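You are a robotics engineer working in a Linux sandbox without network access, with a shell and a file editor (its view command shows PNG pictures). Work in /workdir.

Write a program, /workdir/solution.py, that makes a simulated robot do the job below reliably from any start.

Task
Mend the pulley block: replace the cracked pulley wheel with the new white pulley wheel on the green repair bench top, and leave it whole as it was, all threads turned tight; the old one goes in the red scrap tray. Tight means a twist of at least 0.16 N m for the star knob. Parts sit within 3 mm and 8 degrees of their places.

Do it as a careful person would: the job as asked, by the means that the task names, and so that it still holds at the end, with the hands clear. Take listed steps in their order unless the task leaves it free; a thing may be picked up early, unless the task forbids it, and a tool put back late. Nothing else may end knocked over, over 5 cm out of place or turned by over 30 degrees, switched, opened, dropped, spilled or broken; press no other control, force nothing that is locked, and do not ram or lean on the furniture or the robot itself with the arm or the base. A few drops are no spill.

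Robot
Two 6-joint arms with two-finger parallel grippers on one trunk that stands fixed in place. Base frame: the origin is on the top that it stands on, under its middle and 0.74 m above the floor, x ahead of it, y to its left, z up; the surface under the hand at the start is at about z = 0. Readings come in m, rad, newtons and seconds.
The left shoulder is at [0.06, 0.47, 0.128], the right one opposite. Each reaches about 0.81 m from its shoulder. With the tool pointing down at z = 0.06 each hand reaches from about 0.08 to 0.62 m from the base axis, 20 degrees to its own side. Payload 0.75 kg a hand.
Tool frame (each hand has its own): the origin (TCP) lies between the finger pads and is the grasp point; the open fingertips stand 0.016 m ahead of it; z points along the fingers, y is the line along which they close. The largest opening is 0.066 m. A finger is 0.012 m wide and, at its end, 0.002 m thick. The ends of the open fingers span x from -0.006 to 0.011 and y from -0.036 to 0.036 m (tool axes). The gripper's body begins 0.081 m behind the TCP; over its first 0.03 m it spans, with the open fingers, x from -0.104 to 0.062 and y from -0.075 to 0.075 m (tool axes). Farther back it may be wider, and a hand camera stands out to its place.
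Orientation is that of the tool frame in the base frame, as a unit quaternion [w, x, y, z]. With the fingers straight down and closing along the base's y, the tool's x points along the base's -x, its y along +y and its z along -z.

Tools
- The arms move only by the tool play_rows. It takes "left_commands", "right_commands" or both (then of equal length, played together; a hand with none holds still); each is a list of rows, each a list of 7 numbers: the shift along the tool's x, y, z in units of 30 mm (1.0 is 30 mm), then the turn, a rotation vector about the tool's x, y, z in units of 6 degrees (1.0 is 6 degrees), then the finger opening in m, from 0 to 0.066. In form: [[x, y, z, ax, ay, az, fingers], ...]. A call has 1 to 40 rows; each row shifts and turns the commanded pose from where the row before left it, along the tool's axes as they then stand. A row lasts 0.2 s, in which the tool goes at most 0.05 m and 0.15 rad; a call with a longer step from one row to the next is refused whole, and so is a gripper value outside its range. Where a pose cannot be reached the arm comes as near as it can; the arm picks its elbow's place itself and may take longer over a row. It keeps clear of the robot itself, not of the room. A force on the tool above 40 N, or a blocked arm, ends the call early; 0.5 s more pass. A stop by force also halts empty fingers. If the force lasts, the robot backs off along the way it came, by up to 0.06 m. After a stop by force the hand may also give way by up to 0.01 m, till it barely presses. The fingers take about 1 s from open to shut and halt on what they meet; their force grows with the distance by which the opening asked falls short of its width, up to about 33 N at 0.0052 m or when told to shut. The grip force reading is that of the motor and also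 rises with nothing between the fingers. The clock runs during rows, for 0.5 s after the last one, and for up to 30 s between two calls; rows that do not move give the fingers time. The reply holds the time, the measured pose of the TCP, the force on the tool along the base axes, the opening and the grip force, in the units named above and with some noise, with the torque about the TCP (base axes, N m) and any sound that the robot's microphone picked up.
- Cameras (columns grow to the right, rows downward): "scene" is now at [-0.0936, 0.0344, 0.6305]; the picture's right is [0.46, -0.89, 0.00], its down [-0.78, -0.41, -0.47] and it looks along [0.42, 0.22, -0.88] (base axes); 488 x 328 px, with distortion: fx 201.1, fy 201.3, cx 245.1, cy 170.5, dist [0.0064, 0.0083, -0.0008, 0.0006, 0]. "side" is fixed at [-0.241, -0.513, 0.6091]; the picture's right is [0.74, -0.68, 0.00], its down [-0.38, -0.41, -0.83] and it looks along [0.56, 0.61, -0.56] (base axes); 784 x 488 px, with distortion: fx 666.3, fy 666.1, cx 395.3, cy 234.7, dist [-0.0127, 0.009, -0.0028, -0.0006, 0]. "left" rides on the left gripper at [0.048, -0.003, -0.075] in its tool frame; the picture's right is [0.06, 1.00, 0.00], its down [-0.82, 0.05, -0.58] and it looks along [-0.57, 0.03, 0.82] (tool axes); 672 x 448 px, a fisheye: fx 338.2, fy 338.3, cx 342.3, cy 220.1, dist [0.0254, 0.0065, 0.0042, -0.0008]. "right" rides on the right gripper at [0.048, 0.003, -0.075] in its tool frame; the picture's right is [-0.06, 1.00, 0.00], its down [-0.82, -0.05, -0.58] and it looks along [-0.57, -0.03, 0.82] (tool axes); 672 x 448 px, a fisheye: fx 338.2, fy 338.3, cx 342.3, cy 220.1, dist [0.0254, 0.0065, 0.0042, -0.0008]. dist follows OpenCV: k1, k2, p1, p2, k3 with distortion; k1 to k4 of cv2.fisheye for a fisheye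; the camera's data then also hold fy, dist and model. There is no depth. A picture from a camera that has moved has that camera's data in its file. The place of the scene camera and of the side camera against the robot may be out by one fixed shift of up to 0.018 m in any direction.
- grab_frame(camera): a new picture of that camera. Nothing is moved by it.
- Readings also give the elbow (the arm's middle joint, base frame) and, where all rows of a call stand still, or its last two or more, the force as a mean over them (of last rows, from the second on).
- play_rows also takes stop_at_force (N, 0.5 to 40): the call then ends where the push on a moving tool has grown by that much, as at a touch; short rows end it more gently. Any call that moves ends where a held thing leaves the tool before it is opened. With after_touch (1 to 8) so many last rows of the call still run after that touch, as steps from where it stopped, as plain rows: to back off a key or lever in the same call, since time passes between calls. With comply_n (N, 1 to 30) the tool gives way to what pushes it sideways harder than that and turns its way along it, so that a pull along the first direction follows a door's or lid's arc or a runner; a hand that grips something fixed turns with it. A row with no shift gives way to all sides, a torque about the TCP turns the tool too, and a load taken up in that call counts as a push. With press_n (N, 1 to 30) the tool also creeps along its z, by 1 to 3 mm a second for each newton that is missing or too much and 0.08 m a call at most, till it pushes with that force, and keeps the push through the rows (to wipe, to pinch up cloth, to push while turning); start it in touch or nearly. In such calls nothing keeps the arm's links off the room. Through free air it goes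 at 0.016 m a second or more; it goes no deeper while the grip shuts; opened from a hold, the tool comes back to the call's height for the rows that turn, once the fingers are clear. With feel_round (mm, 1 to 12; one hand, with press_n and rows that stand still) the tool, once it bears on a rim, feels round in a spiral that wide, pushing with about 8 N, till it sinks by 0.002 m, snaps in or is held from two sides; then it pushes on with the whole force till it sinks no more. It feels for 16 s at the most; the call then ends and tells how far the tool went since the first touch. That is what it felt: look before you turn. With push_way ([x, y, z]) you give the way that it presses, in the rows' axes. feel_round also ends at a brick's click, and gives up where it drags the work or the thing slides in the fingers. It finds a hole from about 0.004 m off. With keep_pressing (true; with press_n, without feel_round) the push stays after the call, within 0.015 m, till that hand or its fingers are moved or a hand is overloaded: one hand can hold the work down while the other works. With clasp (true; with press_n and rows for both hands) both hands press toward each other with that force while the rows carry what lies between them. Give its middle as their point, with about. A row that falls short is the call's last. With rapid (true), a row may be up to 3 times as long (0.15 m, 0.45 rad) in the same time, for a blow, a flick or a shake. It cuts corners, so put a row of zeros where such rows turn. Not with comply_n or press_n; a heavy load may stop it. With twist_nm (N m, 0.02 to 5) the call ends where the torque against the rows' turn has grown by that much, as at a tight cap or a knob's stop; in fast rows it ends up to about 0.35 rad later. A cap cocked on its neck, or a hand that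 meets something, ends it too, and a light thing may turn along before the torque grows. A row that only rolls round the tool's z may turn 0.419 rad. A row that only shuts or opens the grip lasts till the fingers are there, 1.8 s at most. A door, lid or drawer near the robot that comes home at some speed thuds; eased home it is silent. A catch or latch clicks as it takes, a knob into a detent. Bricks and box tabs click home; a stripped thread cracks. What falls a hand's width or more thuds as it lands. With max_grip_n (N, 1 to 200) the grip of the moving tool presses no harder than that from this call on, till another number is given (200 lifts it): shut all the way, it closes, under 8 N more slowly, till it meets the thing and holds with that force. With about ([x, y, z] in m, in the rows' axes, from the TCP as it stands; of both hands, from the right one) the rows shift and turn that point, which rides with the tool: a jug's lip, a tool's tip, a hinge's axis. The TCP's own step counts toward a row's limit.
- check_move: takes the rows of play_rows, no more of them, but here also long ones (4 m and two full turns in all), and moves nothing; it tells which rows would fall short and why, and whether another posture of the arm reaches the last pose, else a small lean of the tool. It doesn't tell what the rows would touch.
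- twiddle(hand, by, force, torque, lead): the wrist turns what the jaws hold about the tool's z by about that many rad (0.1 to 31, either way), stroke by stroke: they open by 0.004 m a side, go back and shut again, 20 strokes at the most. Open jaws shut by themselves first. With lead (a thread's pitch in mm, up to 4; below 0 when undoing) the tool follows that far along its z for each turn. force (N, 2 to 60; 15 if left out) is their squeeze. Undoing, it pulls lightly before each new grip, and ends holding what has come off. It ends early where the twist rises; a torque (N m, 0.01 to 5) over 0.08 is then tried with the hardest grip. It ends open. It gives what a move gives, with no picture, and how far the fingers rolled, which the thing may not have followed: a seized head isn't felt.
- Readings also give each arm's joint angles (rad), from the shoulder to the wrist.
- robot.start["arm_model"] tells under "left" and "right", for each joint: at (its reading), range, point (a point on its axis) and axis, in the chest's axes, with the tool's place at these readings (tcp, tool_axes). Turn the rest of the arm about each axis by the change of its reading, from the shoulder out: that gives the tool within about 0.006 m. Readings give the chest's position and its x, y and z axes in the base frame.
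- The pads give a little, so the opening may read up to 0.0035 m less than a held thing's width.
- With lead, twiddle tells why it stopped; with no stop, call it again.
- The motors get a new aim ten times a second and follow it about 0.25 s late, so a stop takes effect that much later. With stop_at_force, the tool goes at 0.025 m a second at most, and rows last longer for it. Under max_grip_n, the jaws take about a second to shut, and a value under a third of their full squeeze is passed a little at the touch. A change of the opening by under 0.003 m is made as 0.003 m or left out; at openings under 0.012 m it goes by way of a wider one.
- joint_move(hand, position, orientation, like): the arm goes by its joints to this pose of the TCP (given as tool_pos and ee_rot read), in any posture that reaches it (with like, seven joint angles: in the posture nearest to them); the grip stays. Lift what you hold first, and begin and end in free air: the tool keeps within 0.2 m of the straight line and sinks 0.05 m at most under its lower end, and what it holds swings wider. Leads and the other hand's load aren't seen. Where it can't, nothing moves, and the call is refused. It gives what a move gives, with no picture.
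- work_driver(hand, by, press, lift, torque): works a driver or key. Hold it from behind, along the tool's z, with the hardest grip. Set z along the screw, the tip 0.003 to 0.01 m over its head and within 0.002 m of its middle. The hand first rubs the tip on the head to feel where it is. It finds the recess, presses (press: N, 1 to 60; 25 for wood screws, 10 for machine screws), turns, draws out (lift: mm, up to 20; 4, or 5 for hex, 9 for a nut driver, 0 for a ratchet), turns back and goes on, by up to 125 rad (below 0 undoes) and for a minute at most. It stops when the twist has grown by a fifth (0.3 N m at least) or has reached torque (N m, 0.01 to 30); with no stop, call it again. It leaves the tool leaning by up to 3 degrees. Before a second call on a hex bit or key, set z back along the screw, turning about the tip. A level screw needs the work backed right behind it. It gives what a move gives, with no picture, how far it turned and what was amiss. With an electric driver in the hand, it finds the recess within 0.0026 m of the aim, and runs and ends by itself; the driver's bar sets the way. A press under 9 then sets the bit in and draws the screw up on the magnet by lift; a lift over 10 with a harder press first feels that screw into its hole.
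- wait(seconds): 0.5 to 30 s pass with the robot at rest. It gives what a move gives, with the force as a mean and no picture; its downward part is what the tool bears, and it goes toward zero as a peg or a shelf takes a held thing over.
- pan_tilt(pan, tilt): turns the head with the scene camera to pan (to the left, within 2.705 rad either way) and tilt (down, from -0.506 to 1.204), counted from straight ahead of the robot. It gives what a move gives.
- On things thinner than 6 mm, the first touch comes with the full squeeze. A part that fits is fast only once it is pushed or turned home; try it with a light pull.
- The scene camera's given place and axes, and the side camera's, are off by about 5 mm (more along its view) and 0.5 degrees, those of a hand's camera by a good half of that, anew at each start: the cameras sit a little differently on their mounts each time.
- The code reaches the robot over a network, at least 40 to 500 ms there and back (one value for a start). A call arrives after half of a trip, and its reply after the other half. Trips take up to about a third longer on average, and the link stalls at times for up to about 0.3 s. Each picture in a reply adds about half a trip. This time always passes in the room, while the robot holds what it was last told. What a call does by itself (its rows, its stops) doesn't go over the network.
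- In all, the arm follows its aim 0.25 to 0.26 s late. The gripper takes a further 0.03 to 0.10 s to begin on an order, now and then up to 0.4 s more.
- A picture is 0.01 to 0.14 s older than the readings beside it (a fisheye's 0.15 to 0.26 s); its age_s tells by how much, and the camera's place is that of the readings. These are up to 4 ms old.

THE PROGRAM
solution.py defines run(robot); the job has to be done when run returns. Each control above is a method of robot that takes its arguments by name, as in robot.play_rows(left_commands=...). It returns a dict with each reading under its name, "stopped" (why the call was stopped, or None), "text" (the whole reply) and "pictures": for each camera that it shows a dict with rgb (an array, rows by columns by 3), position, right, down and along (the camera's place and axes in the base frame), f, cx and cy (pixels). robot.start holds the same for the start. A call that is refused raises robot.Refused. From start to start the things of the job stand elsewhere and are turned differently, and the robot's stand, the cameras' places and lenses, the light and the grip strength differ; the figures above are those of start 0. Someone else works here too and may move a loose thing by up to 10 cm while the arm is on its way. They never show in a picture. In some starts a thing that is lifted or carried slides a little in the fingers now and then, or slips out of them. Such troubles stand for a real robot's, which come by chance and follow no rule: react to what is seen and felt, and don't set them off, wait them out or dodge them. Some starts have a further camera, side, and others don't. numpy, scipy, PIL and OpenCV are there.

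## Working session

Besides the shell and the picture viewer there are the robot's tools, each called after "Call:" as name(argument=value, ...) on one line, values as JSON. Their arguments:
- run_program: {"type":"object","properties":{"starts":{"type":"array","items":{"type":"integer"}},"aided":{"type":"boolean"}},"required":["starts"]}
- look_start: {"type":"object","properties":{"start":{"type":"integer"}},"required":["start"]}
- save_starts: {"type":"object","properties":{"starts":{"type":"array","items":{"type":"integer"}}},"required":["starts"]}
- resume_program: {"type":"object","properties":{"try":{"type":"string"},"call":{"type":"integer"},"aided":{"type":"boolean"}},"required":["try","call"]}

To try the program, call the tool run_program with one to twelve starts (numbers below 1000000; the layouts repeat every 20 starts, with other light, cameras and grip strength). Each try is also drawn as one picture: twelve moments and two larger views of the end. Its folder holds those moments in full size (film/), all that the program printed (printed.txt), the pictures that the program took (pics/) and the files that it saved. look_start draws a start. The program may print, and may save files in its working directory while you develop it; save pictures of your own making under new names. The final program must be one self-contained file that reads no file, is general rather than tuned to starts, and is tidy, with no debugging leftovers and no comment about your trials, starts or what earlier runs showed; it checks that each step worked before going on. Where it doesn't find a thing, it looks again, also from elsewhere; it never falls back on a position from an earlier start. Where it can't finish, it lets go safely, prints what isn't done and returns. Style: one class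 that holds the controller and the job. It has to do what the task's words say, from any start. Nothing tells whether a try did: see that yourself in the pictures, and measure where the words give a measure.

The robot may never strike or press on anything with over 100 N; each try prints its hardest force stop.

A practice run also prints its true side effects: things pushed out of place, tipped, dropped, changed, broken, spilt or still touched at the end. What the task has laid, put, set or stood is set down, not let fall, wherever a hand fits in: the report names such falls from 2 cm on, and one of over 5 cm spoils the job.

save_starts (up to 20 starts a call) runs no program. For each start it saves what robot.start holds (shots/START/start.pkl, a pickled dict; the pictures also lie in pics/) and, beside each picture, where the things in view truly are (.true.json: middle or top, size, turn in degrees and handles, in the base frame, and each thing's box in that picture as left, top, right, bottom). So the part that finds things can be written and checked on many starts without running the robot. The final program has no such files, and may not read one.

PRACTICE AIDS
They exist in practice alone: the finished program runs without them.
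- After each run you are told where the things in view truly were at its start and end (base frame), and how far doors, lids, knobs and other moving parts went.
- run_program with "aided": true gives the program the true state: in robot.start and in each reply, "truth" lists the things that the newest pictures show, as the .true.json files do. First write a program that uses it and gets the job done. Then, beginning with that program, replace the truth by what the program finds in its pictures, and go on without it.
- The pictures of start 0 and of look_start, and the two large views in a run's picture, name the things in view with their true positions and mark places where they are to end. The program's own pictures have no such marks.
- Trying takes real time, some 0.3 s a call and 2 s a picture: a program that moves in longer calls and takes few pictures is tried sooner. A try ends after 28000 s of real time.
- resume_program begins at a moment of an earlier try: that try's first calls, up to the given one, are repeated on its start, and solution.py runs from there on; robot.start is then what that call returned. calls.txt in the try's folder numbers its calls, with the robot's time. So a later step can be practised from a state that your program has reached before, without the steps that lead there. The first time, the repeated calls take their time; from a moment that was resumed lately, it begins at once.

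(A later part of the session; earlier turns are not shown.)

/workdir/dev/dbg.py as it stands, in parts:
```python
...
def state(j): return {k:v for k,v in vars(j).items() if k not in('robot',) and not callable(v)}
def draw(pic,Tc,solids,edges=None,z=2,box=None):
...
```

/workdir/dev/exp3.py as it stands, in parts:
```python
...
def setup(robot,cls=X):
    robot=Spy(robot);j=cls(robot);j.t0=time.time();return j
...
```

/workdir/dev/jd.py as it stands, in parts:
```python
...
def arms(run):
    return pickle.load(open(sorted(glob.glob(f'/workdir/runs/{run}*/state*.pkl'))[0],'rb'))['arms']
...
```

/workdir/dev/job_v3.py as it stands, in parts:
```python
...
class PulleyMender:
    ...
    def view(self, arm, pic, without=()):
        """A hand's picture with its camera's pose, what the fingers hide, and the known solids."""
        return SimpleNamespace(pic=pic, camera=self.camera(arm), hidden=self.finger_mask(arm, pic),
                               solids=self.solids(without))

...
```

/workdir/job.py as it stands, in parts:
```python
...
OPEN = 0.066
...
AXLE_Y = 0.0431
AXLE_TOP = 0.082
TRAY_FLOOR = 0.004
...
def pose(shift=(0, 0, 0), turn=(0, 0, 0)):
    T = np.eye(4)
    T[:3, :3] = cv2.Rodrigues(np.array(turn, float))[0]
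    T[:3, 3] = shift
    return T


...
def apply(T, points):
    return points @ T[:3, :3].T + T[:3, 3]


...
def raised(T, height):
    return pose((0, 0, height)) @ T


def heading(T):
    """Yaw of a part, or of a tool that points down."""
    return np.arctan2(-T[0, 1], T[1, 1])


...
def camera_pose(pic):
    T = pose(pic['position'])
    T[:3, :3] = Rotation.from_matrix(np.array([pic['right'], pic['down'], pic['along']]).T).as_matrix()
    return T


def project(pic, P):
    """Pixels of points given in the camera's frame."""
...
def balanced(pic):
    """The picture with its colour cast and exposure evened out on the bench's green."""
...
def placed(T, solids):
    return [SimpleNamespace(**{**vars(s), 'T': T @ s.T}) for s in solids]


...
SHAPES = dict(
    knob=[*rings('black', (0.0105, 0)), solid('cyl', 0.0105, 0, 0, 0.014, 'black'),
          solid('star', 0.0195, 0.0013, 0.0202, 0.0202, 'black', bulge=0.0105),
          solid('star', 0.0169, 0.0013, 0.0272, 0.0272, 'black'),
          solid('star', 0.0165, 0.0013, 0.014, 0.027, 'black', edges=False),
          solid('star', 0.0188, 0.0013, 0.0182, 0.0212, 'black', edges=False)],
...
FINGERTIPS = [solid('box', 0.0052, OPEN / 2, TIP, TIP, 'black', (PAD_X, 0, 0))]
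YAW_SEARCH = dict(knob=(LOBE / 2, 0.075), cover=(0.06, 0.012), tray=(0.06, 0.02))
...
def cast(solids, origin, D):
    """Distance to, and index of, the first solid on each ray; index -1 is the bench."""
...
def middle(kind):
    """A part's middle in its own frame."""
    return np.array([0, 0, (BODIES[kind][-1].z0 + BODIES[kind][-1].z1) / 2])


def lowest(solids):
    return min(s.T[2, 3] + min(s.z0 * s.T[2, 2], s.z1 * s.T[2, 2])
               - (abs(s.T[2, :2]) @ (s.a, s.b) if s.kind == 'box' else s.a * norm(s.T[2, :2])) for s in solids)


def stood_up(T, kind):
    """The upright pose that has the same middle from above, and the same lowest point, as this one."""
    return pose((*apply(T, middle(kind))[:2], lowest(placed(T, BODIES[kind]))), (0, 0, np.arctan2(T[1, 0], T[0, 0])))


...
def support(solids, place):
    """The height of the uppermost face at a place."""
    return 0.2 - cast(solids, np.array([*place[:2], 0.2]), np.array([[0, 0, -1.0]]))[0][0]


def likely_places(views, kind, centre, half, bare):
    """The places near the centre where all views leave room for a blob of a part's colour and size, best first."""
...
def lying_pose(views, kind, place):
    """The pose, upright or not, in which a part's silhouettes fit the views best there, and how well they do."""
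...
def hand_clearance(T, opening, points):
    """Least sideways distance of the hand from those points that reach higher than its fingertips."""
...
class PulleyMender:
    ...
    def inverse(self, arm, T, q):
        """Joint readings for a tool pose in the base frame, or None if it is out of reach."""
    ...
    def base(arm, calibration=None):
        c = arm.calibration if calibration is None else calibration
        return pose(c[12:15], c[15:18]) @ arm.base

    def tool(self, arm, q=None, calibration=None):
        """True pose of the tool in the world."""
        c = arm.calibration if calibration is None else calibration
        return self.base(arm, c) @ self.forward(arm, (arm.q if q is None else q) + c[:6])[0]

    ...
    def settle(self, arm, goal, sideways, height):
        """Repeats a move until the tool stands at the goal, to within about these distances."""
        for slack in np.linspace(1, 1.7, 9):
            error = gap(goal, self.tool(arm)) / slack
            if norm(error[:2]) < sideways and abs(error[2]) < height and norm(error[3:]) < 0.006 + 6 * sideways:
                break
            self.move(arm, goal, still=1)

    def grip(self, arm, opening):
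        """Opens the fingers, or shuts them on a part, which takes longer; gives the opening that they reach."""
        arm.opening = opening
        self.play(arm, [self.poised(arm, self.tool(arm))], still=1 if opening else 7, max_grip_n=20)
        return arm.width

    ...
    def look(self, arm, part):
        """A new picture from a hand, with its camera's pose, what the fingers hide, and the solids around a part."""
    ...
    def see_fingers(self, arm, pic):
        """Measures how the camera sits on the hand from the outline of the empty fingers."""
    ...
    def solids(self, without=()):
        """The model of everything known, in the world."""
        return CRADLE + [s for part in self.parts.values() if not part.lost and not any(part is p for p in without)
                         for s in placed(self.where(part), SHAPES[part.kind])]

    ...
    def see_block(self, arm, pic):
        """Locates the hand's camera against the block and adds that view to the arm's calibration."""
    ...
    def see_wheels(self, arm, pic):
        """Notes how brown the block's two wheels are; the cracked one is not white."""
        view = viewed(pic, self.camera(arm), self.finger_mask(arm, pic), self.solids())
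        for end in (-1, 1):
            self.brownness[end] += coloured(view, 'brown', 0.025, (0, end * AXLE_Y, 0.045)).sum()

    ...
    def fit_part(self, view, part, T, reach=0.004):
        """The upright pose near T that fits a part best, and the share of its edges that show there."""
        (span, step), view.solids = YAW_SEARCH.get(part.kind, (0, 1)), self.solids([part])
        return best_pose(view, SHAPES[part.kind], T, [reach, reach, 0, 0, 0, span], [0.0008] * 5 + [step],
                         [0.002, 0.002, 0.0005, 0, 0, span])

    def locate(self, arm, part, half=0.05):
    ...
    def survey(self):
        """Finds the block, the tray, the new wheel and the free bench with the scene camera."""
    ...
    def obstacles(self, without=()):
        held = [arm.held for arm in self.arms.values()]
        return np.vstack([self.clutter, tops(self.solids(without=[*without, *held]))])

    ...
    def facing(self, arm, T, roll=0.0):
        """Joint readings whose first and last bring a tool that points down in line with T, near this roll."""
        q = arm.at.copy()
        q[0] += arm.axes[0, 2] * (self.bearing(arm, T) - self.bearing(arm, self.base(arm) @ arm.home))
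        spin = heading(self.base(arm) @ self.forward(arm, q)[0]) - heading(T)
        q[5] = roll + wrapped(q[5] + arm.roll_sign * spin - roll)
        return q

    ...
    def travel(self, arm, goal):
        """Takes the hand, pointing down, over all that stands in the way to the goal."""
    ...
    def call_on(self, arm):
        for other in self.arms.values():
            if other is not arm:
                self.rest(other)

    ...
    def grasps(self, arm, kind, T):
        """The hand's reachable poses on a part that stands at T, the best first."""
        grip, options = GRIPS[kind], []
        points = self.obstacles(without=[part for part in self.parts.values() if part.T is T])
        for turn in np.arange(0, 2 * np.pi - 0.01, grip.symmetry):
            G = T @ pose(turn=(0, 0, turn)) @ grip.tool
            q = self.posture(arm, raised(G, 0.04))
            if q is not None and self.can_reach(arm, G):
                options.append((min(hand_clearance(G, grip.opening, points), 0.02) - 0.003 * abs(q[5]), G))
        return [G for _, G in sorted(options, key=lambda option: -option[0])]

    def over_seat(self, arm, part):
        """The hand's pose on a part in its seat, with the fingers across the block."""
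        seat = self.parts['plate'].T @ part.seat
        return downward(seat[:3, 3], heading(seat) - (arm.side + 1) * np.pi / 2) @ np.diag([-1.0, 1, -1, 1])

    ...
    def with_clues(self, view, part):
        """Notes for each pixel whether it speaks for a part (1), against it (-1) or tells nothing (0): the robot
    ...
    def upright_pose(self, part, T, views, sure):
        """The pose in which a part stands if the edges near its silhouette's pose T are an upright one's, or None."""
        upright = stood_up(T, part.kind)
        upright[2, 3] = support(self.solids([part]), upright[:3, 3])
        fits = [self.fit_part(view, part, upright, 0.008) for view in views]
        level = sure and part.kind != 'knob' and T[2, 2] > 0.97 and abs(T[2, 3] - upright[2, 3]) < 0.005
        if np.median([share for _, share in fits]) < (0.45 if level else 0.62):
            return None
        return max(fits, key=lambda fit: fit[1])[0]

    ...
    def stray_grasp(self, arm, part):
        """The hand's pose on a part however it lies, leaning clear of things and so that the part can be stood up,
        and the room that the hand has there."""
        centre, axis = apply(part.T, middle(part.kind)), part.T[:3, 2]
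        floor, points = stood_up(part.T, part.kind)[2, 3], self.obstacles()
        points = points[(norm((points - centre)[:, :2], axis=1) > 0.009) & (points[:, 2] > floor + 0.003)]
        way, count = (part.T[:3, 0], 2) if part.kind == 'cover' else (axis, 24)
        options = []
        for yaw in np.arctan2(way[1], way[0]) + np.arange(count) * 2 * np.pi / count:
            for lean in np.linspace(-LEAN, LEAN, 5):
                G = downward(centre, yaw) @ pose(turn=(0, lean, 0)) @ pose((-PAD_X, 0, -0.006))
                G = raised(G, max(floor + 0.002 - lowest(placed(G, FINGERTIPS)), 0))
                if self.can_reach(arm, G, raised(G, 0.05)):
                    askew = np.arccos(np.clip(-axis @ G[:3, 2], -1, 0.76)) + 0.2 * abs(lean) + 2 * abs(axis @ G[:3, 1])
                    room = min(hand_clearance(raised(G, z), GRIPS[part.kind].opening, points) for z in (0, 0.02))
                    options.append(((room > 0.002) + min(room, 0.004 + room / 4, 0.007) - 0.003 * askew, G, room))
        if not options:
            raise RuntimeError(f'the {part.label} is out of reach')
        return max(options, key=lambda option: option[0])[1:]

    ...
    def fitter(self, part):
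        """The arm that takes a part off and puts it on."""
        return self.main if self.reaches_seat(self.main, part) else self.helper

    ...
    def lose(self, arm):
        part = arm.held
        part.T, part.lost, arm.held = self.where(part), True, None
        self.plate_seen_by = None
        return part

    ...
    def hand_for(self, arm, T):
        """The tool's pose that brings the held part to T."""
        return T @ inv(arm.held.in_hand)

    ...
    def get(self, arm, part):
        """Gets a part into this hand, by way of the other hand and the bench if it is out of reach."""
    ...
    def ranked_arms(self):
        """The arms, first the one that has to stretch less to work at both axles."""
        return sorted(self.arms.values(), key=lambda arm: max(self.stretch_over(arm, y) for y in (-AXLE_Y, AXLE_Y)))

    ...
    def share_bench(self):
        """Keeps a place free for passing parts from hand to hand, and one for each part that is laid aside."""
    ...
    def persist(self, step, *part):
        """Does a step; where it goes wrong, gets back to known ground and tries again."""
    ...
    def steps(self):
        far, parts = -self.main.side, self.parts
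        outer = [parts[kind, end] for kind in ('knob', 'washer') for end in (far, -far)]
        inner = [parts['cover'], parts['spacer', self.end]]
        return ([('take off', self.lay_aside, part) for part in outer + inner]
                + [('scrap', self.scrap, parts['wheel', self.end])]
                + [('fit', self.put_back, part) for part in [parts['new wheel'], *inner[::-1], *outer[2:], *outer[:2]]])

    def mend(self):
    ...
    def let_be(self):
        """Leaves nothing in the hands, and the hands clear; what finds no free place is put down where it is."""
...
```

```bash
cd /workdir && cat > dev/r410.py <<'E'
from dbg import *
import json,job
from PIL import Image
D='/workdir/runs/049_start410/pics/'
def load(n):
    p=json.load(open(D+n+'.json'));p['rgb']=np.array(Image.open(D+n+'.png').convert('RGB'));return p
class R:
    Refused=Exception
    def __init__(s): s.start=pickle.load(open('/workdir/shots/410/start.pkl','rb'))
    def pan_tilt(s,**k): return s.start
    def grab_frame(s,camera): return dict(pictures={camera:s.pic})
def at(j,n):
    a=j.arms[n.split('_')[1]];p=load(n);T=camera_pose(p)@inv(a.mount)
    seed=j.facing(a,j.base(a)@T);a.q=j.inverse(a,T,seed);j.robot.pic=p;return a,p
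def build(cls=PulleyMender):
    r=R();j=cls(r);j.call_on=lambda a:None;r.pic=load('005_scene');j.survey();del j.call_on
    for name,ns in(('right',(8,11,14,16,19)),('left',(23,26,29,31,34))):
        a=j.arms[name];j.see_fingers(a,balanced(r.start['pictures'][name]))
        for n in ns:
            a,p=at(j,f'{n:03d}_{name}');p=balanced(p);j.see_fingers(a,p)
            if j.see_block(a,p): j.see_wheels(a,p)
    j.main,j.helper=j.ranked_arms();j.end=-1;old=j.parts['wheel',-1]
    old.kind,old.label,j.parts['new wheel'].seat='cracked','cracked wheel',old.seat;j.share_bench()
    W=pose((-0.25,-0.058,0))
    for k,xy,yaw in(('cover',(.135,.169),-135),(('washer',-1),(.34,.279),-90),(('washer',1),(.074,.216),-90),(('knob',-1),(.341,.194),-30),(('knob',1),(.148,.29),-30)):
        p=j.parts[k];p.T=W@pose((*xy,0),(0,0,np.radians(yaw)));p.seated=False;p.spot=None
        if p.kind=='knob': p.thread=0.0
    p=j.parts['spacer',-1];p.seated=False;p.lost=True;p.T=pose((-0.02,0.06,0.09))
    return j
if __name__=='__main__':
    j=build();pickle.dump(state(j),open('/workdir/dev/s410.pkl','wb'));p=j.parts['spacer',-1]
    print('spot',p.spot[:3,3]*1e3)
    for ns in(('184_left','186_left','188_left'),('191_left','193_left','195_left'),('203_left','205_left','207_left'),('211_right','213_right','215_right'),('232_left','235_left','237_left'),('240_right','242_right','245_right')):
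        V=[];C=[]
        for n in ns:
            a,_=at(j,n);V.append(j.with_clues(j.look(a,p),p));C.append((j.tool(a)@pose((-0.045,0,0)))[:3,3])
        c=np.mean(C,0);print(ns,'centre',np.array(C)[:,:2].ravel()*1e3)
        for half in(0.25,0.04):
            P=likely_places(V,'spacer',c,half,j.bare);print('  places',half,np.round(np.array(P)*1e3).tolist())
        for s in P:
            T,o=lying_pose(V,'spacer',s);u=j.upright_pose(p,T,V,o>.65)
            print('   lying',apply(T,middle('spacer'))*1e3,'tilt %.0f'%np.degrees(np.arccos(T[2,2])),'overlap %.2f'%o,'upright',None if u is None else u[:3,3]*1e3)
E
cd dev && time python3 r410.py
```

```text
spot [-30. 234.   0.]
('184_left', '186_left', '188_left') centre [-13.97  91.52 -14.43  91.26 -14.32  91.9 ]
  places 0.25 [[-42.0, -161.0, 4.0], [-6.0, 64.0, 52.0], [-93.0, -143.0, 4.0]]
  places 0.04 [[-6.0, 64.0, 52.0]]
   lying [-7.54 63.68 49.  ] tilt 29 overlap 0.69 upright None
('191_left', '193_left', '195_left') centre [-7.02 61.66 -7.3  61.29 -7.16 62.17]
  places 0.25 [[-12.0, -173.0, 4.0], [-7.0, 63.0, 52.0], [-92.0, -142.0, 4.0]]
  places 0.04 [[-7.0, 63.0, 52.0]]
   lying [-7.16 64.1  49.  ] tilt 90 overlap 0.69 upright None
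('203_left', '205_left', '207_left') centre [-1.37 66.65 -3.76 66.31 -3.62 67.21]
  places 0.25 [[-8.0, -176.0, 4.0], [-6.0, 62.0, 52.0], [-88.0, -142.0, 4.0]]
  places 0.04 [[-6.0, 62.0, 52.0]]
   lying [-7.7  64.05 50.  ] tilt 79 overlap 0.71 upright None
('211_right', '213_right', '215_right') centre [  -8.75 -174.     -7.1  -174.45   -8.78 -173.88]
  places 0.25 [[3.0, -186.0, 4.0], [-92.0, -153.0, 16.0], [-11.0, 67.0, 52.0]]
  places 0.04 [[3.0, -186.0, 4.0]]
   lying [   2.52 -189.34    9.6 ] tilt 90 overlap 0.39 upright None
('232_left', '235_left', '237_left') centre [-2.67 64.57 -4.44 63.06 -4.49 64.54]
  places 0.25 [[-7.0, -175.0, 4.0], [-6.0, 62.0, 52.0], [-89.0, -141.0, 4.0]]
  places 0.04 [[-6.0, 62.0, 52.0]]
   lying [-7.   63.92 49.  ] tilt 34 overlap 0.72 upright None
('240_right', '242_right', '245_right') centre [  -8.48 -172.97   -6.48 -174.03   -7.14 -172.92]
  places 0.25 [[2.0, -190.0, 10.0], [-91.0, -259.0, 4.0], [-11.0, 76.0, 46.0]]
  places 0.04 [[2.0, -190.0, 10.0]]
   lying [   2.47 -189.71   10.  ] tilt 90 overlap 0.40 upright None
real	0m19.711s
user	0m18.610s
sys	0m1.015s
```

```bash
cd /workdir/dev && cat > r410b.py <<'E'
from r410 import *
j=PulleyMender(R());r=j.robot;vars(j).update(pickle.load(open('s410.pkl','rb')));j.robot=r;p=j.parts['spacer',-1]
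print('support',support(j.solids([p]),np.array([-.007,.064,0])))
ims=[]
for ns in(('184_left','186_left','188_left'),('191_left','193_left','195_left'),('203_left','205_left','207_left'),('232_left','235_left','237_left'),('343_left','345_left','348_left'),('487_left','489_left','492_left')):
    V=[]
    for n in ns:
        a,_=at(j,n);V.append(j.with_clues(j.look(a,p),p))
    P=likely_places(V,'spacer',np.array([-.01,.06,0]),0.04,j.bare);print(ns,np.round(np.array(P)*1e3).tolist())
    c=P[0] if P else np.array([-.016,.054,0.05])
    T,o=lying_pose(V,'spacer',c);print('   lying',apply(T,middle('spacer'))*1e3,'tilt %.0f'%np.degrees(np.arccos(T[2,2])),'overlap %.2f'%o)
    for z in(0.0444,0.0452,0.046):
        F=[j.fit_part(v,p,pose((*c[:2],z)),0.008) for v in V]
        print('   z',z,[(np.round(T[:3,3]*1e3,1).tolist(),round(float(s),2)) for T,s in F])
    if ns[0][:3] in('191','487'):
      for v,(T,s) in zip(V,F):
        u,w=project(v.pic,apply(inv(v.camera),c)).astype(int);box=(u-45,w-45,u+45,w+45)
        pic=dict(v.pic,rgb=v.pic['rgb'].clip(0,255).astype(np.uint8))
        ims.append(draw(pic,v.camera,placed(T,SHAPES['spacer'])[:3],z=2,box=box))
        cl=((v.clues+1)*127).astype(np.uint8)[box[1]:box[3],box[0]:box[2]];ims.append(cv2.cvtColor(cv2.resize(cl,None,fx=2,fy=2,interpolation=0),cv2.COLOR_GRAY2BGR))
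cv2.imwrite('/workdir/view/a.png',np.vstack([np.hstack(ims[:6]),np.hstack(ims[6:])]))
E
python3 r410b.py
```

```text
support 0.019600000000000006
('184_left', '186_left', '188_left') [[-5.0, 63.0, 52.0]]
   lying [-8.08 64.03 50.  ] tilt 79 overlap 0.73
   z 0.0444 [([-8.3, 62.8, 44.4], 0.85), ([-7.6, 62.9, 44.3], 0.86), ([-7.5, 63.5, 44.4], 0.83)]
   z 0.0452 [([-8.0, 63.3, 45.1], 0.86), ([-7.9, 63.4, 45.0], 0.85), ([-8.0, 63.6, 45.1], 0.83)]
   z 0.046 [([-7.8, 63.7, 45.8], 0.86), ([-8.2, 64.0, 45.8], 0.84), ([-8.4, 63.7, 45.8], 0.85)]
('191_left', '193_left', '195_left') [[-7.0, 63.0, 52.0]]
   lying [-8.22 64.03 50.  ] tilt 76 overlap 0.72
   z 0.0444 [([-7.6, 64.1, 44.4], 0.84), ([-7.8, 63.5, 44.4], 0.97), ([-8.8, 63.4, 44.4], 0.96)]
   z 0.0452 [([-8.0, 64.0, 45.1], 0.83), ([-8.0, 63.9, 45.1], 0.95), ([-8.5, 63.7, 45.1], 0.96)]
   z 0.046 [([-8.4, 64.0, 45.8], 0.85), ([-8.2, 64.3, 45.8], 0.91), ([-8.3, 64.0, 45.8], 0.92)]
('203_left', '205_left', '207_left') [[-7.0, 62.0, 52.0]]
   lying [-6.72 63.89 49.  ] tilt 90 overlap 0.69
   z 0.0444 [([-8.4, 63.1, 44.4], 0.94), ([-7.4, 63.4, 44.4], 0.96), ([-7.1, 63.9, 44.5], 0.87)]
   z 0.0452 [([-8.1, 63.5, 45.0], 0.94), ([-7.6, 63.8, 45.1], 0.97), ([-7.5, 63.8, 45.2], 0.87)]
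   z 0.046 [([-7.8, 63.8, 45.8], 0.92), ([-7.8, 64.2, 45.8], 0.95), ([-7.9, 63.8, 45.9], 0.87)]
('232_left', '235_left', '237_left') [[-7.0, 63.0, 52.0]]
   lying [-6.72 63.28 48.  ] tilt 33 overlap 0.71
   z 0.0444 [([-8.0, 63.2, 44.4], 0.95), ([-6.8, 63.3, 44.5], 0.92), ([-6.8, 64.0, 44.4], 0.86)]
   z 0.0452 [([-7.7, 63.5, 45.1], 0.94), ([-7.0, 63.6, 45.1], 0.9), ([-7.2, 64.0, 45.1], 0.86)]
   z 0.046 [([-7.4, 63.8, 45.7], 0.96), ([-7.2, 64.0, 45.9], 0.9), ([-7.7, 63.9, 45.8], 0.85)]
('343_left', '345_left', '348_left') [[-10.0, 58.0, 52.0]]
   lying [-11.5   59.11  48.  ] tilt 79 overlap 0.66
   z 0.0444 [([-11.3, 59.4, 44.5], 0.88), ([-12.1, 59.1, 44.3], 0.9), ([-12.7, 58.8, 44.5], 0.97)]
   z 0.0452 [([-11.7, 59.4, 45.2], 0.87), ([-12.3, 59.5, 45.0], 0.9), ([-12.4, 59.2, 45.2], 0.96)]
   z 0.046 [([-12.1, 59.3, 45.9], 0.88), ([-12.5, 59.9, 45.7], 0.91), ([-12.1, 59.5, 45.8], 0.96)]
('487_left', '489_left', '492_left') [[-17.0, 58.0, 58.0]]
   lying [-15.81  55.36  49.  ] tilt 36 overlap 0.65
   z 0.0444 [([-16.7, 54.8, 44.5], 0.97), ([-16.0, 54.7, 44.4], 0.96), ([-15.7, 55.6, 44.5], 0.83)]
   z 0.0452 [([-16.4, 55.1, 45.2], 0.93), ([-16.2, 55.1, 45.0], 0.95), ([-16.1, 55.6, 45.2], 0.83)]
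   z 0.046 [([-16.1, 55.4, 45.9], 0.9), ([-16.4, 55.4, 45.8], 0.96), ([-16.5, 55.5, 45.9], 0.84)]
```

View /workdir/view/a.png

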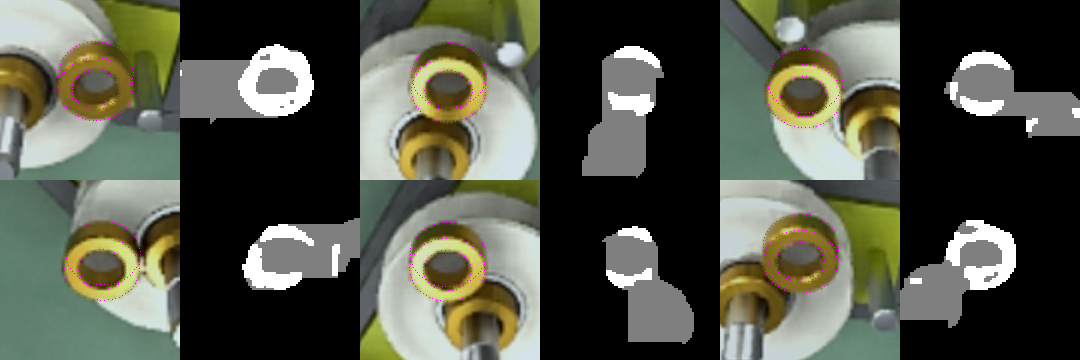

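```bash
cd /workdir && python3 - <<'E'
s=open('job.py').read()
def rep(a,b):
    global s
    assert s.count(a)==1,(s.count(a),a)
    s=s.replace(a,b)
rep('''    """The height of the uppermost face at a place."""
    return 0.2 - cast(solids, np.array([*place[:2], 0.2]), np.array([[0, 0, -1.0]]))[0][0]
''','''    """The height of the face under a place. The ray leans a little, as one along a cylinder's axis misses it."""
    origin = np.array([*place[:2], max(place[2], TRAY_FLOOR) + 0.003])
    return origin[2] - cast(solids, origin, np.array([[1e-4, 0, -1]]))[0][0]
''')
rep('''        upright[2, 3] = support(self.solids([part]), upright[:3, 3])
''','''        upright[2, 3] = support(self.solids([part]), apply(T, middle(part.kind)))
''')
rep('''        floor, points = stood_up(part.T, part.kind)[2, 3], self.obstacles()
''','''        floor, points = max(stood_up(part.T, part.kind)[2, 3], support(self.solids([part]), centre)), self.obstacles()
''')
rep('''        """The hand's reachable poses on a part that stands at T, the best first."""
''','''        """The hand's reachable poses on a part that stands at T, the best first. The cover is best taken as it
        was laid down, so that it goes back the same way round."""
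''')
rep('''                options.append((min(hand_clearance(G, grip.opening, points), 0.02) - 0.003 * abs(q[5]), G))
''','''                room = min(hand_clearance(G, grip.opening, points), 0.02)
                as_laid = kind == 'cover' and turn == 0 and room > 0.005
                options.append((as_laid + room - 0.003 * abs(q[5]), G))
''')
rep('''        (span, step), view.solids = YAW_SEARCH.get(part.kind, (0, 1)), self.solids([part])
''','''        (span, step), view.solids = YAW_SEARCH.get(part.kind, (0, 1)), self.solids([part])
        if part.kind == 'cover' and T[:2, 0] @ part.T[:2, 0] < 0:
            T = T @ pose(turn=(0, 0, np.pi))
''')
open('job.py','w').write(s)
E
awk 'length>120' job.py; grep -n "support(" job.py; cd dev; cat > r410c.py <<'E'
from r410 import *
j=PulleyMender(R());r=j.robot;vars(j).update(pickle.load(open('s410.pkl','rb')));j.robot=r;p=j.parts['spacer',-1]
S=j.solids([p])
print([round(support(S,np.array(c)),4) for c in((-.007,.064,.05),(0,.0431,.058),(0,-.0431,.05),(0,0,.03),(.1,.1,.004),(*j.parts['tray'].T[:2,3],.002),(.022,.0431,.004))])
for ns in(('184_left','186_left','188_left'),('191_left','193_left','195_left'),('232_left','235_left','237_left'),('487_left','489_left','492_left')):
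    V=[]
    for n in ns:
        a,_=at(j,n);V.append(j.with_clues(j.look(a,p),p))
    c=likely_places(V,'spacer',np.array([-.01,.06,0]),0.04,j.bare)[0]
    T,o=lying_pose(V,'spacer',c);u=j.upright_pose(p,T,V,o>.65)
    p.T=u if u is not None else T;G,room=j.stray_grasp(a,p)
    print('lying',apply(T,middle('spacer'))*1e3,'tilt %.0f'%np.degrees(np.arccos(T[2,2])),'overlap %.2f'%o,'upright',None if u is None else u[:3,3]*1e3,'G',G[:3,3]*1e3,'yaw %.0f lean %.0f room %.1f'%(np.degrees(heading(G)),np.degrees(np.arccos(-G[2,2])),room*1e3),'tips %.1f'%(lowest(placed(G,FINGERTIPS))*1e3))
E
python3 r410c.py
```

```text
549:def support(solids, place):
619:        hover = lowest(placed(posed(x), BODIES[kind])) - support(views[0].solids, place + x[:3])
1386:        upright[2, 3] = support(self.solids([part]), apply(T, middle(part.kind)))
1402:        floor, points = max(stood_up(part.T, part.kind)[2, 3], support(self.solids([part]), centre)), self.obstacles()
1912:                floor = support(self.solids([arm.held]), T[:3, 3])
[np.float64(0.0444), np.float64(0.0539), np.float64(0.0455), np.float64(0.0196), np.float64(0.0), np.float64(0.004), np.float64(0.0)]
lying [-8.08 64.03 50.  ] tilt 90 overlap 0.68 upright [-7.67 62.93 44.33] G [-7.27 60.96 64.42] yaw -78 lean 17 room 1.3 tips 46.4
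lying [-8.22 64.78 50.  ] tilt 90 overlap 0.69 upright [-7.79 63.54 44.39] G [-7.28 61.59 64.42] yaw -75 lean 17 room 2.1 tips 46.4
lying [-6.72 64.03 49.  ] tilt 90 overlap 0.67 upright [-7.97 63.17 44.38] G [-7.51 61.21 64.42] yaw -77 lean 17 room 1.7 tips 46.4
lying [-15.06  56.11  50.  ] tilt 90 overlap 0.62 upright [-16.73  54.78  44.47] G [-15.17  53.5   64.5 ] yaw -39 lean 17 room 1.8 tips 46.5
```

```bash
cd /workdir && cp job.py dev/job_v15.py && cp job.py frozen/job.py && cat > solution.py <<'E'
import sys,os; sys.path[:0]=['/workdir/frozen']
import job
sys.path[1:1]=['/workdir/dev']
from exp3 import *
START=int(os.getcwd().split('start')[-1])
def dropped(j,step,part,xy):
    todo=[xy]
    def lay(part):
        if todo:
            a=j.fitter(part);j.get(a,part);x,y=todo.pop()
            T=pose((x,y,AXLE_TOP+0.008),(0,0,heading(j.over_seat(a,part))))
            j.travel(a,j.hand_for(a,raised(T,0.006)));j.settle(a,j.hand_for(a,T),0.002,0.003)
            j.p('DROP',part.label,x*1e3,y*1e3);j.lose(a);j.grip(a,min(OPEN,a.width+0.009))
            raise RuntimeError('TEST DROP')
        step(part)
    j.persist(lay,part)
def run(robot):
    j=setup(robot)
    if START in(410,415): return j.mend()
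    rng=np.random.default_rng(START)
    def on_wheel(end):
        t=rng.uniform(0,6.28);r=rng.uniform(0.017,0.023);return r*np.cos(t),end*AXLE_Y+r*np.sin(t)
    try:
        j.persist(j.prepare);S=j.steps()
        for i,(verb,step,part) in enumerate(S[:9]):
            if i==3 and START%2: dropped(j,step,part,(rng.uniform(-.008,.008),rng.uniform(-.08,.08)))
            elif i==5:
                dropped(j,step,part,on_wheel(-1));part.spot=part.T;dropped(j,step,part,on_wheel(1))
            elif i==7 and not START%2: dropped(j,step,part,(rng.uniform(-.03,.03),rng.uniform(-.01,.08)))
            elif i==8: dropped(j,step,part,on_wheel(-1))
            else: j.persist(step,part)
        j.call_on(None);print('DONE')
    except RuntimeError as e:
        print('GAVE UP',e);j.let_be()
E
```

```text
(no output)
```

Call:
run_program(starts=[410,415,421,422,433,426,427,428], aided=true)

```text
start 410: the program ran to its end; ended at 788 s after 391 calls; force stops 0; side effects: none; picture: runs/051_start410/film.png
truly, at the start (base frame, m): white pulley wheel middle [0.25, 0.101, 0.037], turned -90.0 degrees; white pulley wheel middle [0.363, 0.075, 0.009], turned 56.0 degrees; cover plate middle [0.25, 0.058, 0.058], turned -90.0 degrees; thick washer middle [0.25, 0.101, 0.066], turned -90.0 degrees; thick washer middle [0.25, 0.015, 0.066], turned -90.0 degrees; star knob middle [0.25, 0.101, 0.084], turned -90.0 degrees; star knob middle [0.25, 0.015, 0.084], turned -90.0 degrees; cracked pulley wheel middle [0.25, 0.015, 0.037], turned -90.0 degrees; red scrap tray top [0.186, -0.157, 0.004], turned -114.0 degrees; pulley leaflet middle [0.529, 0.137, 0.133], turned -87.0 degrees; red scrap tray middle [0.186, -0.157, 0.016], turned -114.0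 degrees; axle plate middle [0.25, 0.058, 0.047], turned -90.0 degrees; tap body middle [0.318, -0.312, 0.032], turned -90.0 degrees; valve stem middle [0.23, -0.287, 0.041], turned -90.0 degrees; valve stem middle [0.23, -0.332, 0.041], turned -90.0 degrees; black gasket middle [0.23, -0.374, 0.039], turned -90.0 degrees
truly, at the end (base frame, m): white pulley wheel middle [0.25, 0.101, 0.037], turned -91.0 degrees; white pulley wheel middle [0.25, 0.015, 0.037], turned 55.0 degrees; cover plate middle [0.25, 0.058, 0.058], turned -90.0 degrees; thick washer middle [0.251, 0.101, 0.066], turned -105.0 degrees; thick washer middle [0.25, 0.015, 0.066], turned -92.0 degrees; star knob middle [0.25, 0.101, 0.084], turned 150.0 degrees; star knob middle [0.25, 0.015, 0.084], turned 145.0 degrees; cracked pulley wheel middle [0.184, -0.159, 0.013], turned -105.0 degrees; red scrap tray top [0.186, -0.157, 0.004], turned -114.0 degrees; black gasket middle [0.23, -0.374, 0.039], turned -90.0 degrees; black gasket middle [0.23, -0.416, 0.039], turned -90.0 degrees; tap body middle [0.318, -0.392, 0.032], turned -90.0 degrees; valve stem middle [0.23, -0.332, 0.041], turned -90.0 degrees; tap body middle [0.318, -0.312, 0.032], turned -90.0 degrees; valve stem middle [0.23, -0.287, 0.041], turned -90.0 degrees; red scrap tray middle [0.186, -0.157, 0.016], turned -114.0 degrees
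truly, parts that move: yellow welcome box lid flap turns from 90 (shut) to 0 (open) degrees: 0 at the start, 0 to 0 on the way, 0 at the end
Trying again, because a knob sits askew in the fingers.

start 415: the program ran to its end; ended at 823 s after 392 calls; force stops 0; side effects: none; picture: runs/051_start415/film.png
truly, at the start (base frame, m): white pulley wheel middle [0.25, 0.001, 0.037], turned -90.0 degrees; white pulley wheel middle [0.115, 0.176, 0.009], turned 48.0 degrees; cover plate middle [0.25, -0.042, 0.058], turned -90.0 degrees; thick washer middle [0.25, 0.001, 0.066], turned -90.0 degrees; thick washer middle [0.25, -0.085, 0.066], turned -90.0 degrees; star knob middle [0.25, 0.001, 0.084], turned -90.0 degrees; star knob middle [0.25, -0.085, 0.084], turned -90.0 degrees; cracked pulley wheel middle [0.25, -0.085, 0.037], turned -90.0 degrees; red scrap tray top [0.256, -0.242, 0.004], turned -92.0 degrees; pulley leaflet middle [0.466, 0.001, 0.133], turned -93.0 degrees; tap body middle [0.318, -0.412, 0.032], turned -90.0 degrees; axle plate middle [0.25, -0.042, 0.047], turned -90.0 degrees; tap body middle [0.318, -0.492, 0.032], turned -90.0 degrees; valve stem middle [0.23, -0.387, 0.041], turned -90.0 degrees; valve stem middle [0.23, -0.432, 0.041], turned -90.0 degrees; red scrap tray middle [0.256, -0.242, 0.016], turned -92.0 degrees
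truly, at the end (base frame, m): brass spacer middle [0.25, 0.0, 0.05], turned -89.0 degrees; white pulley wheel middle [0.25, 0.0, 0.037], turned -89.0 degrees; brass spacer middle [0.25, -0.086, 0.024], turned -90.0 degrees; white pulley wheel middle [0.25, -0.086, 0.037], turned 138.0 degrees; cover plate middle [0.25, -0.042, 0.058], turned -90.0 degrees; thick washer middle [0.25, 0.0, 0.066], turned 121.0 degrees; thick washer middle [0.25, -0.085, 0.066], turned -134.0 degrees; star knob middle [0.25, 0.0, 0.084], turned 46.0 degrees; star knob middle [0.25, -0.086, 0.084], turned 160.0 degrees; cracked pulley wheel middle [0.256, -0.242, 0.013], turned -135.0 degrees; red scrap tray top [0.256, -0.242, 0.004], turned -92.0 degrees; valve stem middle [0.23, -0.387, 0.041], turned -90.0 degrees; tap body middle [0.318, -0.412, 0.032], turned -90.0 degrees; valve stem middle [0.23, -0.432, 0.041], turned -90.0 degrees; black gasket middle [0.23, -0.474, 0.039], turned -90.0 degrees; tap body middle [0.318, -0.492, 0.032], turned -90.0 degrees
truly, parts that move: yellow welcome box lid flap turns from 90 (shut) to 0 (open) degrees: 0 at the start, 0 to 0 on the way, 0 at the end; yellow welcome box right lid wing turns from 90 (shut) to 0 (open) degrees: 0 at the start, 0 to 0 on the way, 0 at the end; yellow welcome box lid turns from 90 (shut) to 0 (open) degrees: 0 at the start, 0 to 0 on the way, 0 at the end

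start 421: the program ran to its end; ended at 955 s after 416 calls; force stops 0; side effects: none; picture: runs/051_start421/film.png
truly, at the start (base frame, m): white pulley wheel middle [0.25, 0.101, 0.037], turned -90.0 degrees; white pulley wheel middle [0.351, 0.064, 0.009], turned 30.0 degrees; cover plate middle [0.25, 0.058, 0.058], turned -90.0 degrees; thick washer middle [0.25, 0.101, 0.066], turned -90.0 degrees; thick washer middle [0.25, 0.015, 0.066], turned -90.0 degrees; star knob middle [0.25, 0.101, 0.084], turned -90.0 degrees; star knob middle [0.25, 0.015, 0.084], turned -90.0 degrees; cracked pulley wheel middle [0.25, 0.015, 0.037], turned -90.0 degrees; red scrap tray top [0.135, -0.131, 0.004], turned -85.0 degrees; pulley leaflet middle [0.559, -0.046, 0.133], turned -76.0 degrees; axle plate middle [0.25, 0.058, 0.047], turned -90.0 degrees; tap body middle [0.318, -0.312, 0.032], turned -90.0 degrees; valve stem middle [0.23, -0.287, 0.041], turned -90.0 degrees; red scrap tray middle [0.135, -0.131, 0.016], turned -85.0 degrees; valve stem middle [0.23, -0.332, 0.041], turned -90.0 degrees; black gasket middle [0.23, -0.374, 0.039], turned -90.0 degrees
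truly, at the end (base frame, m): 
truly, parts that move: yellow welcome box lid flap turns from 90 (shut) to 0 (open) degrees: 0 at the start, 0 to 0 on the way, 0 at the end
Trying again, because TEST DROP.
Trying again, because TEST DROP.
Trying again, because TEST DROP.
Trying again, because TEST DROP.
DONE

start 422: the program ran to its end; ended at 967 s after 463 calls; force stops 5, the hardest at 45 N; side effects: none; picture: runs/051_start422/film.png
truly, at the start (base frame, m): white pulley wheel middle [0.25, 0.1, 0.037], turned -90.0 degrees; white pulley wheel middle [0.154, 0.154, 0.009], turned 176.0 degrees; cover plate middle [0.25, 0.057, 0.058], turned -90.0 degrees; thick washer middle [0.25, 0.1, 0.066], turned -90.0 degrees; thick washer middle [0.25, 0.014, 0.066], turned -90.0 degrees; star knob middle [0.25, 0.1, 0.084], turned -90.0 degrees; star knob middle [0.25, 0.014, 0.084], turned -90.0 degrees; cracked pulley wheel middle [0.25, 0.015, 0.037], turned -90.0 degrees; red scrap tray top [0.134, -0.154, 0.004], turned -87.0 degrees; axle plate middle [0.25, 0.057, 0.047], turned -90.0 degrees; pulley leaflet middle [0.543, 0.145, 0.133], turned -86.0 degrees; tap body middle [0.318, -0.312, 0.032], turned -90.0 degrees; valve stem middle [0.23, -0.288, 0.041], turned -90.0 degrees; red scrap tray middle [0.134, -0.154, 0.016], turned -87.0 degrees; valve stem middle [0.23, -0.333, 0.041], turned -90.0 degrees; black gasket middle [0.23, -0.374, 0.039], turned -90.0 degrees
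truly, at the end (base frame, m): brass spacer middle [0.25, 0.1, 0.05], turned -87.0 degrees; white pulley wheel middle [0.25, 0.1, 0.037], turned -87.0 degrees; brass spacer middle [0.25, 0.014, 0.05], turned 35.0 degrees; white pulley wheel middle [0.249, 0.014, 0.037], turned -25.0 degrees; cover plate middle [0.365, 0.048, 0.004], turned -90.0 degrees; thick washer middle [0.079, 0.244, 0.004], turned -93.0 degrees; thick washer middle [0.136, 0.277, 0.004], turned -90.0 degrees; star knob middle [0.195, 0.23, 0.014], turned -31.0 degrees; star knob middle [0.315, 0.217, 0.014], turned 60.0 degrees; cracked pulley wheel middle [0.135, -0.158, 0.013], turned -113.0 degrees; red scrap tray top [0.134, -0.154, 0.004], turned -87.0 degrees; black gasket middle [0.23, -0.374, 0.039], turned -90.0 degrees; black gasket middle [0.23, -0.416, 0.039], turned -90.0 degrees; tap body middle [0.318, -0.392, 0.032], turned -90.0 degrees; valve stem middle [0.23, -0.333, 0.041], turned -90.0 degrees; tap body middle [0.318, -0.312, 0.032], turned -90.0 degrees
truly, parts that move: yellow welcome box lid flap turns from 90 (shut) to 0 (open) degrees: 0 at the start, 0 to 0 on the way, 0 at the end
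Trying again, because the left arm was stopped in row 7 (left hand): the force on the tool passed its limit at 40 N (the readings are from after the stop); the commanded pose is now the measured one.
Trying again, because the left arm was stopped in row 4 (left hand): the force on the tool passed its limit at 43 N (the readings are from after the stop); the commanded pose is now the measured one.
Trying again, because the left arm was stopped in row 5 (left hand): the force on the tool passed its limit at 40 N (the readings are from after the stop); the commanded pose is now the measured one.
Trying again, because the left arm was stopped in row 5 (left hand): the force on the tool passed its limit at 43 N (the readings are from after the stop); the commanded pose is now the measured one.
Trying again, because the left arm was stopped in row 5 (left hand): the force on the tool passed its limit at 45 N (the readings are from after the stop); the commanded pose is now the measured one.
Trying again, because TEST DROP.
Trying again, because TEST DROP.
Trying again, because TEST DROP.
Trying again, because TEST DROP.
DONE

start 433: the program ran to its end; ended at 753 s after 360 calls; force stops 0; side effects: none; picture: runs/051_start433/film.png
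truly, at the start (base frame, m): white pulley wheel middle [0.25, 0.001, 0.037], turned -90.0 degrees; white pulley wheel middle [0.125, 0.037, 0.009], turned 129.0 degrees; cover plate middle [0.25, -0.042, 0.058], turned -90.0 degrees; thick washer middle [0.25, 0.001, 0.066], turned -90.0 degrees; thick washer middle [0.25, -0.085, 0.066], turned -90.0 degrees; star knob middle [0.25, 0.001, 0.084], turned -90.0 degrees; star knob middle [0.25, -0.085, 0.084], turned -90.0 degrees; cracked pulley wheel middle [0.25, -0.085, 0.037], turned -90.0 degrees; red scrap tray top [0.287, -0.265, 0.004], turned -80.0 degrees; axle plate middle [0.25, -0.042, 0.047], turned -90.0 degrees; red scrap tray middle [0.287, -0.265, 0.016], turned -80.0 degrees; tap body middle [0.318, -0.412, 0.032], turned -90.0 degrees; valve stem middle [0.23, -0.387, 0.041], turned -90.0 degrees; valve stem middle [0.23, -0.432, 0.041], turned -90.0 degrees; pulley leaflet middle [0.558, -0.109, 0.133], turned -87.0 degrees; black gasket middle [0.23, -0.474, 0.039], turned -90.0 degrees
truly, at the end (base frame, m): white pulley wheel middle [0.249, 0.001, 0.037], turned -96.0 degrees; white pulley wheel middle [0.25, -0.086, 0.037], turned -160.0 degrees; cover plate middle [0.364, -0.035, 0.004], turned -90.0 degrees; thick washer middle [0.074, -0.215, 0.004], turned -90.0 degrees; thick washer middle [0.147, -0.227, 0.004], turned -90.0 degrees; star knob middle [0.026, -0.154, 0.014], turned -60.0 degrees; star knob middle [0.159, -0.155, 0.014], turned -15.0 degrees; cracked pulley wheel middle [0.284, -0.265, 0.013], turned -130.0 degrees; red scrap tray top [0.287, -0.265, 0.004], turned -80.0 degrees; valve stem middle [0.23, -0.387, 0.041], turned -90.0 degrees; tap body middle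 [0.318, -0.412, 0.032], turned -90.0 degrees; valve stem middle [0.23, -0.432, 0.041], turned -90.0 degrees; black gasket middle [0.23, -0.474, 0.039], turned -90.0 degrees; tap body middle [0.318, -0.492, 0.032], turned -90.0 degrees; black gasket middle [0.23, -0.516, 0.039], turned -90.0 degrees; red scrap tray middle [0.287, -0.265, 0.016], turned -80.0 degrees
truly, parts that move: yellow welcome box lid flap turns from 90 (shut) to 0 (open) degrees: 0 at the start, 0 to 0 on the way, 0 at the end; yellow welcome box right lid wing turns from 90 (shut) to 0 (open) degrees: 0 at the start, 0 to 0 on the way, 0 at the end; yellow welcome box lid turns from 90 (shut) to 0 (open) degrees: 0 at the start, 0 to 0 on the way, 0 at the end
Trying again, because TEST DROP.
Trying again, because TEST DROP.
Trying again, because TEST DROP.
Trying again, because TEST DROP.
DONE

start 426: the program ran to its end; ended at 829 s after 382 calls; force stops 0; side effects: none; picture: runs/051_start426/film.png
truly, at the start (base frame, m): white pulley wheel middle [0.25, 0.101, 0.037], turned -90.0 degrees; white pulley wheel middle [0.338, 0.063, 0.009], turned 82.0 degrees; cover plate middle [0.25, 0.058, 0.058], turned -90.0 degrees; thick washer middle [0.25, 0.101, 0.066], turned -90.0 degrees; thick washer middle [0.25, 0.015, 0.066], turned -90.0 degrees; star knob middle [0.25, 0.101, 0.084], turned -90.0 degrees; star knob middle [0.25, 0.015, 0.084], turned -90.0 degrees; cracked pulley wheel middle [0.25, 0.015, 0.037], turned -90.0 degrees; red scrap tray top [0.382, -0.168, 0.004], turned -90.0 degrees; axle plate middle [0.25, 0.058, 0.047], turned -90.0 degrees; red scrap tray middle [0.382, -0.168, 0.016], turned -90.0 degrees; pulley leaflet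 middle [0.541, 0.13, 0.133], turned -88.0 degrees; tap body middle [0.318, -0.312, 0.032], turned -90.0 degrees; valve stem middle [0.23, -0.287, 0.041], turned -90.0 degrees; valve stem middle [0.23, -0.332, 0.041], turned -90.0 degrees; tap body middle [0.318, -0.392, 0.032], turned -90.0 degrees
truly, at the end (base frame, m): brass spacer middle [0.249, 0.1, 0.05], turned -90.0 degrees; white pulley wheel middle [0.25, 0.1, 0.037], turned -90.0 degrees; brass spacer middle [0.25, 0.014, 0.05], turned -160.0 degrees; white pulley wheel middle [0.25, 0.014, 0.037], turned -94.0 degrees; cover plate middle [0.135, 0.172, 0.004], turned -135.0 degrees; thick washer middle [0.257, 0.266, 0.004], turned -90.0 degrees; thick washer middle [0.304, 0.218, 0.004], turned -89.0 degrees; star knob middle [0.354, 0.159, 0.014], turned 60.0 degrees; star knob middle [0.141, -0.036, 0.014], turned 49.0 degrees; cracked pulley wheel middle [0.383, -0.167, 0.013], turned -134.0 degrees; red scrap tray top [0.382, -0.168, 0.004], turned -90.0 degrees; black gasket middle [0.23, -0.416, 0.039], turned -90.0 degrees; black gasket middle [0.23, -0.374, 0.039], turned -90.0 degrees; tap body middle [0.318, -0.392, 0.032], turned -90.0 degrees; valve stem middle [0.23, -0.332, 0.041], turned -90.0 degrees; tap body middle [0.318, -0.312, 0.032], turned -90.0 degrees
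Trying again, because TEST DROP.
Trying again, because TEST DROP.
Trying again, because TEST DROP.
Trying again, because TEST DROP.
DONE

start 427: the program ran to its end; ended at 934 s after 445 calls; force stops 0; side effects: none; picture: runs/051_start427/film.png
truly, at the start (base frame, m): white pulley wheel middle [0.25, 0.1, 0.037], turned -90.0 degrees; white pulley wheel middle [0.239, 0.262, 0.009], turned -50.0 degrees; cover plate middle [0.25, 0.057, 0.058], turned -90.0 degrees; thick washer middle [0.25, 0.1, 0.066], turned -90.0 degrees; thick washer middle [0.25, 0.014, 0.066], turned -90.0 degrees; star knob middle [0.25, 0.1, 0.084], turned -90.0 degrees; star knob middle [0.25, 0.014, 0.084], turned -90.0 degrees; cracked pulley wheel middle [0.25, 0.015, 0.037], turned -90.0 degrees; red scrap tray top [0.347, -0.186, 0.004], turned -114.0 degrees; pulley leaflet middle [0.518, 0.188, 0.133], turned -94.0 degrees; red scrap tray middle [0.347, -0.186, 0.016], turned -114.0 degrees; axle plate middle [0.25, 0.057, 0.047], turned -90.0 degrees; valve stem middle [0.23, -0.288, 0.041], turned -90.0 degrees; tap body middle [0.318, -0.312, 0.032], turned -90.0 degrees; valve stem middle [0.23, -0.333, 0.041], turned -90.0 degrees; black gasket middle [0.23, -0.374, 0.039], turned -90.0 degrees
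truly, at the end (base frame, m): brass spacer middle [0.25, 0.1, 0.05], turned -90.0 degrees; white pulley wheel middle [0.25, 0.1, 0.037], turned -90.0 degrees; brass spacer middle [0.25, 0.014, 0.05], turned -151.0 degrees; white pulley wheel middle [0.251, 0.014, 0.037], turned -107.0 degrees; cover plate middle [0.34, 0.181, 0.004], turned -90.0 degrees; thick washer middle [0.063, 0.134, 0.004], turned -135.0 degrees; thick washer middle [0.159, -0.045, 0.004], turned 0.0 degrees; star knob middle [0.23, 0.274, 0.014], turned -30.0 degrees; star knob middle [0.136, 0.146, 0.014], turned -30.0 degrees; cracked pulley wheel middle [0.346, -0.187, 0.013], turned -130.0 degrees; red scrap tray top [0.347, -0.186, 0.004], turned -114.0 degrees; black gasket middle [0.23, -0.416, 0.039], turned -90.0 degrees; black gasket middle [0.23, -0.374, 0.039], turned -90.0 degrees; tap body middle [0.318, -0.392, 0.032], turned -90.0 degrees; valve stem middle [0.23, -0.333, 0.041], turned -90.0 degrees; tap body middle [0.318, -0.312, 0.032], turned -90.0 degrees
Trying again, because TEST DROP.
Trying again, because TEST DROP.
Trying again, because TEST DROP.
Trying again, because TEST DROP.
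DONE

start 428: the program ran to its end; ended at 1236 s after 553 calls; force stops 0; side effects: none; picture: runs/051_start428/film.png
truly, at the start (base frame, m): white pulley wheel middle [0.25, 0.151, 0.037], turned -90.0 degrees; white pulley wheel middle [0.287, 0.356, 0.009], turned 81.0 degrees; cover plate middle [0.25, 0.108, 0.058], turned -90.0 degrees; thick washer middle [0.25, 0.151, 0.066], turned -90.0 degrees; thick washer middle [0.25, 0.065, 0.066], turned -90.0 degrees; star knob middle [0.25, 0.151, 0.084], turned -90.0 degrees; star knob middle [0.25, 0.065, 0.084], turned -90.0 degrees; cracked pulley wheel middle [0.25, 0.065, 0.037], turned -90.0 degrees; red scrap tray top [0.149, -0.088, 0.004], turned -117.0 degrees; axle plate middle [0.25, 0.108, 0.047], turned -90.0 degrees; red scrap tray middle [0.149, -0.088, 0.016], turned -117.0 degrees; pulley leaflet middle [0.544, 0.09, 0.133], turned -91.0 degrees; valve stem middle [0.23, -0.237, 0.041], turned -90.0 degrees; tap body middle [0.318, -0.262, 0.032], turned -90.0 degrees; valve stem middle [0.23, -0.282, 0.041], turned -90.0 degrees; black gasket middle [0.23, -0.324, 0.039], turned -90.0 degrees
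truly, at the end (base frame, m): brass spacer middle [0.25, 0.15, 0.05], turned -91.0 degrees; white pulley wheel middle [0.249, 0.15, 0.037], turned -91.0 degrees; brass spacer middle [0.25, 0.064, 0.05], turned -55.0 degrees; white pulley wheel middle [0.25, 0.065, 0.037], turned 100.0 degrees; cover plate middle [0.363, 0.099, 0.004], turned -90.0 degrees; thick washer middle [0.234, 0.292, 0.004], turned -90.0 degrees; thick washer middle [0.328, 0.245, 0.004], turned 0.0 degrees; star knob middle [0.16, 0.243, 0.014], turned -30.0 degrees; star knob middle [0.077, 0.136, 0.014], turned 15.0 degrees; cracked pulley wheel middle [0.148, -0.089, 0.013], turned -75.0 degrees; red scrap tray top [0.149, -0.088, 0.004], turned -117.0 degrees; black gasket middle [0.23, -0.366, 0.039], turned -90.0 degrees; tap body middle [0.318, -0.342, 0.032], turned -90.0 degrees; black gasket middle [0.23, -0.324, 0.039], turned -90.0 degrees; valve stem middle [0.23, -0.282, 0.041], turned -90.0 degrees; tap body middle [0.318, -0.262, 0.032], turned -90.0 degrees
Trying again, because TEST DROP.
Trying again, because TEST DROP.
Trying again, because TEST DROP.
Trying again, because TEST DROP.
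DONE
```

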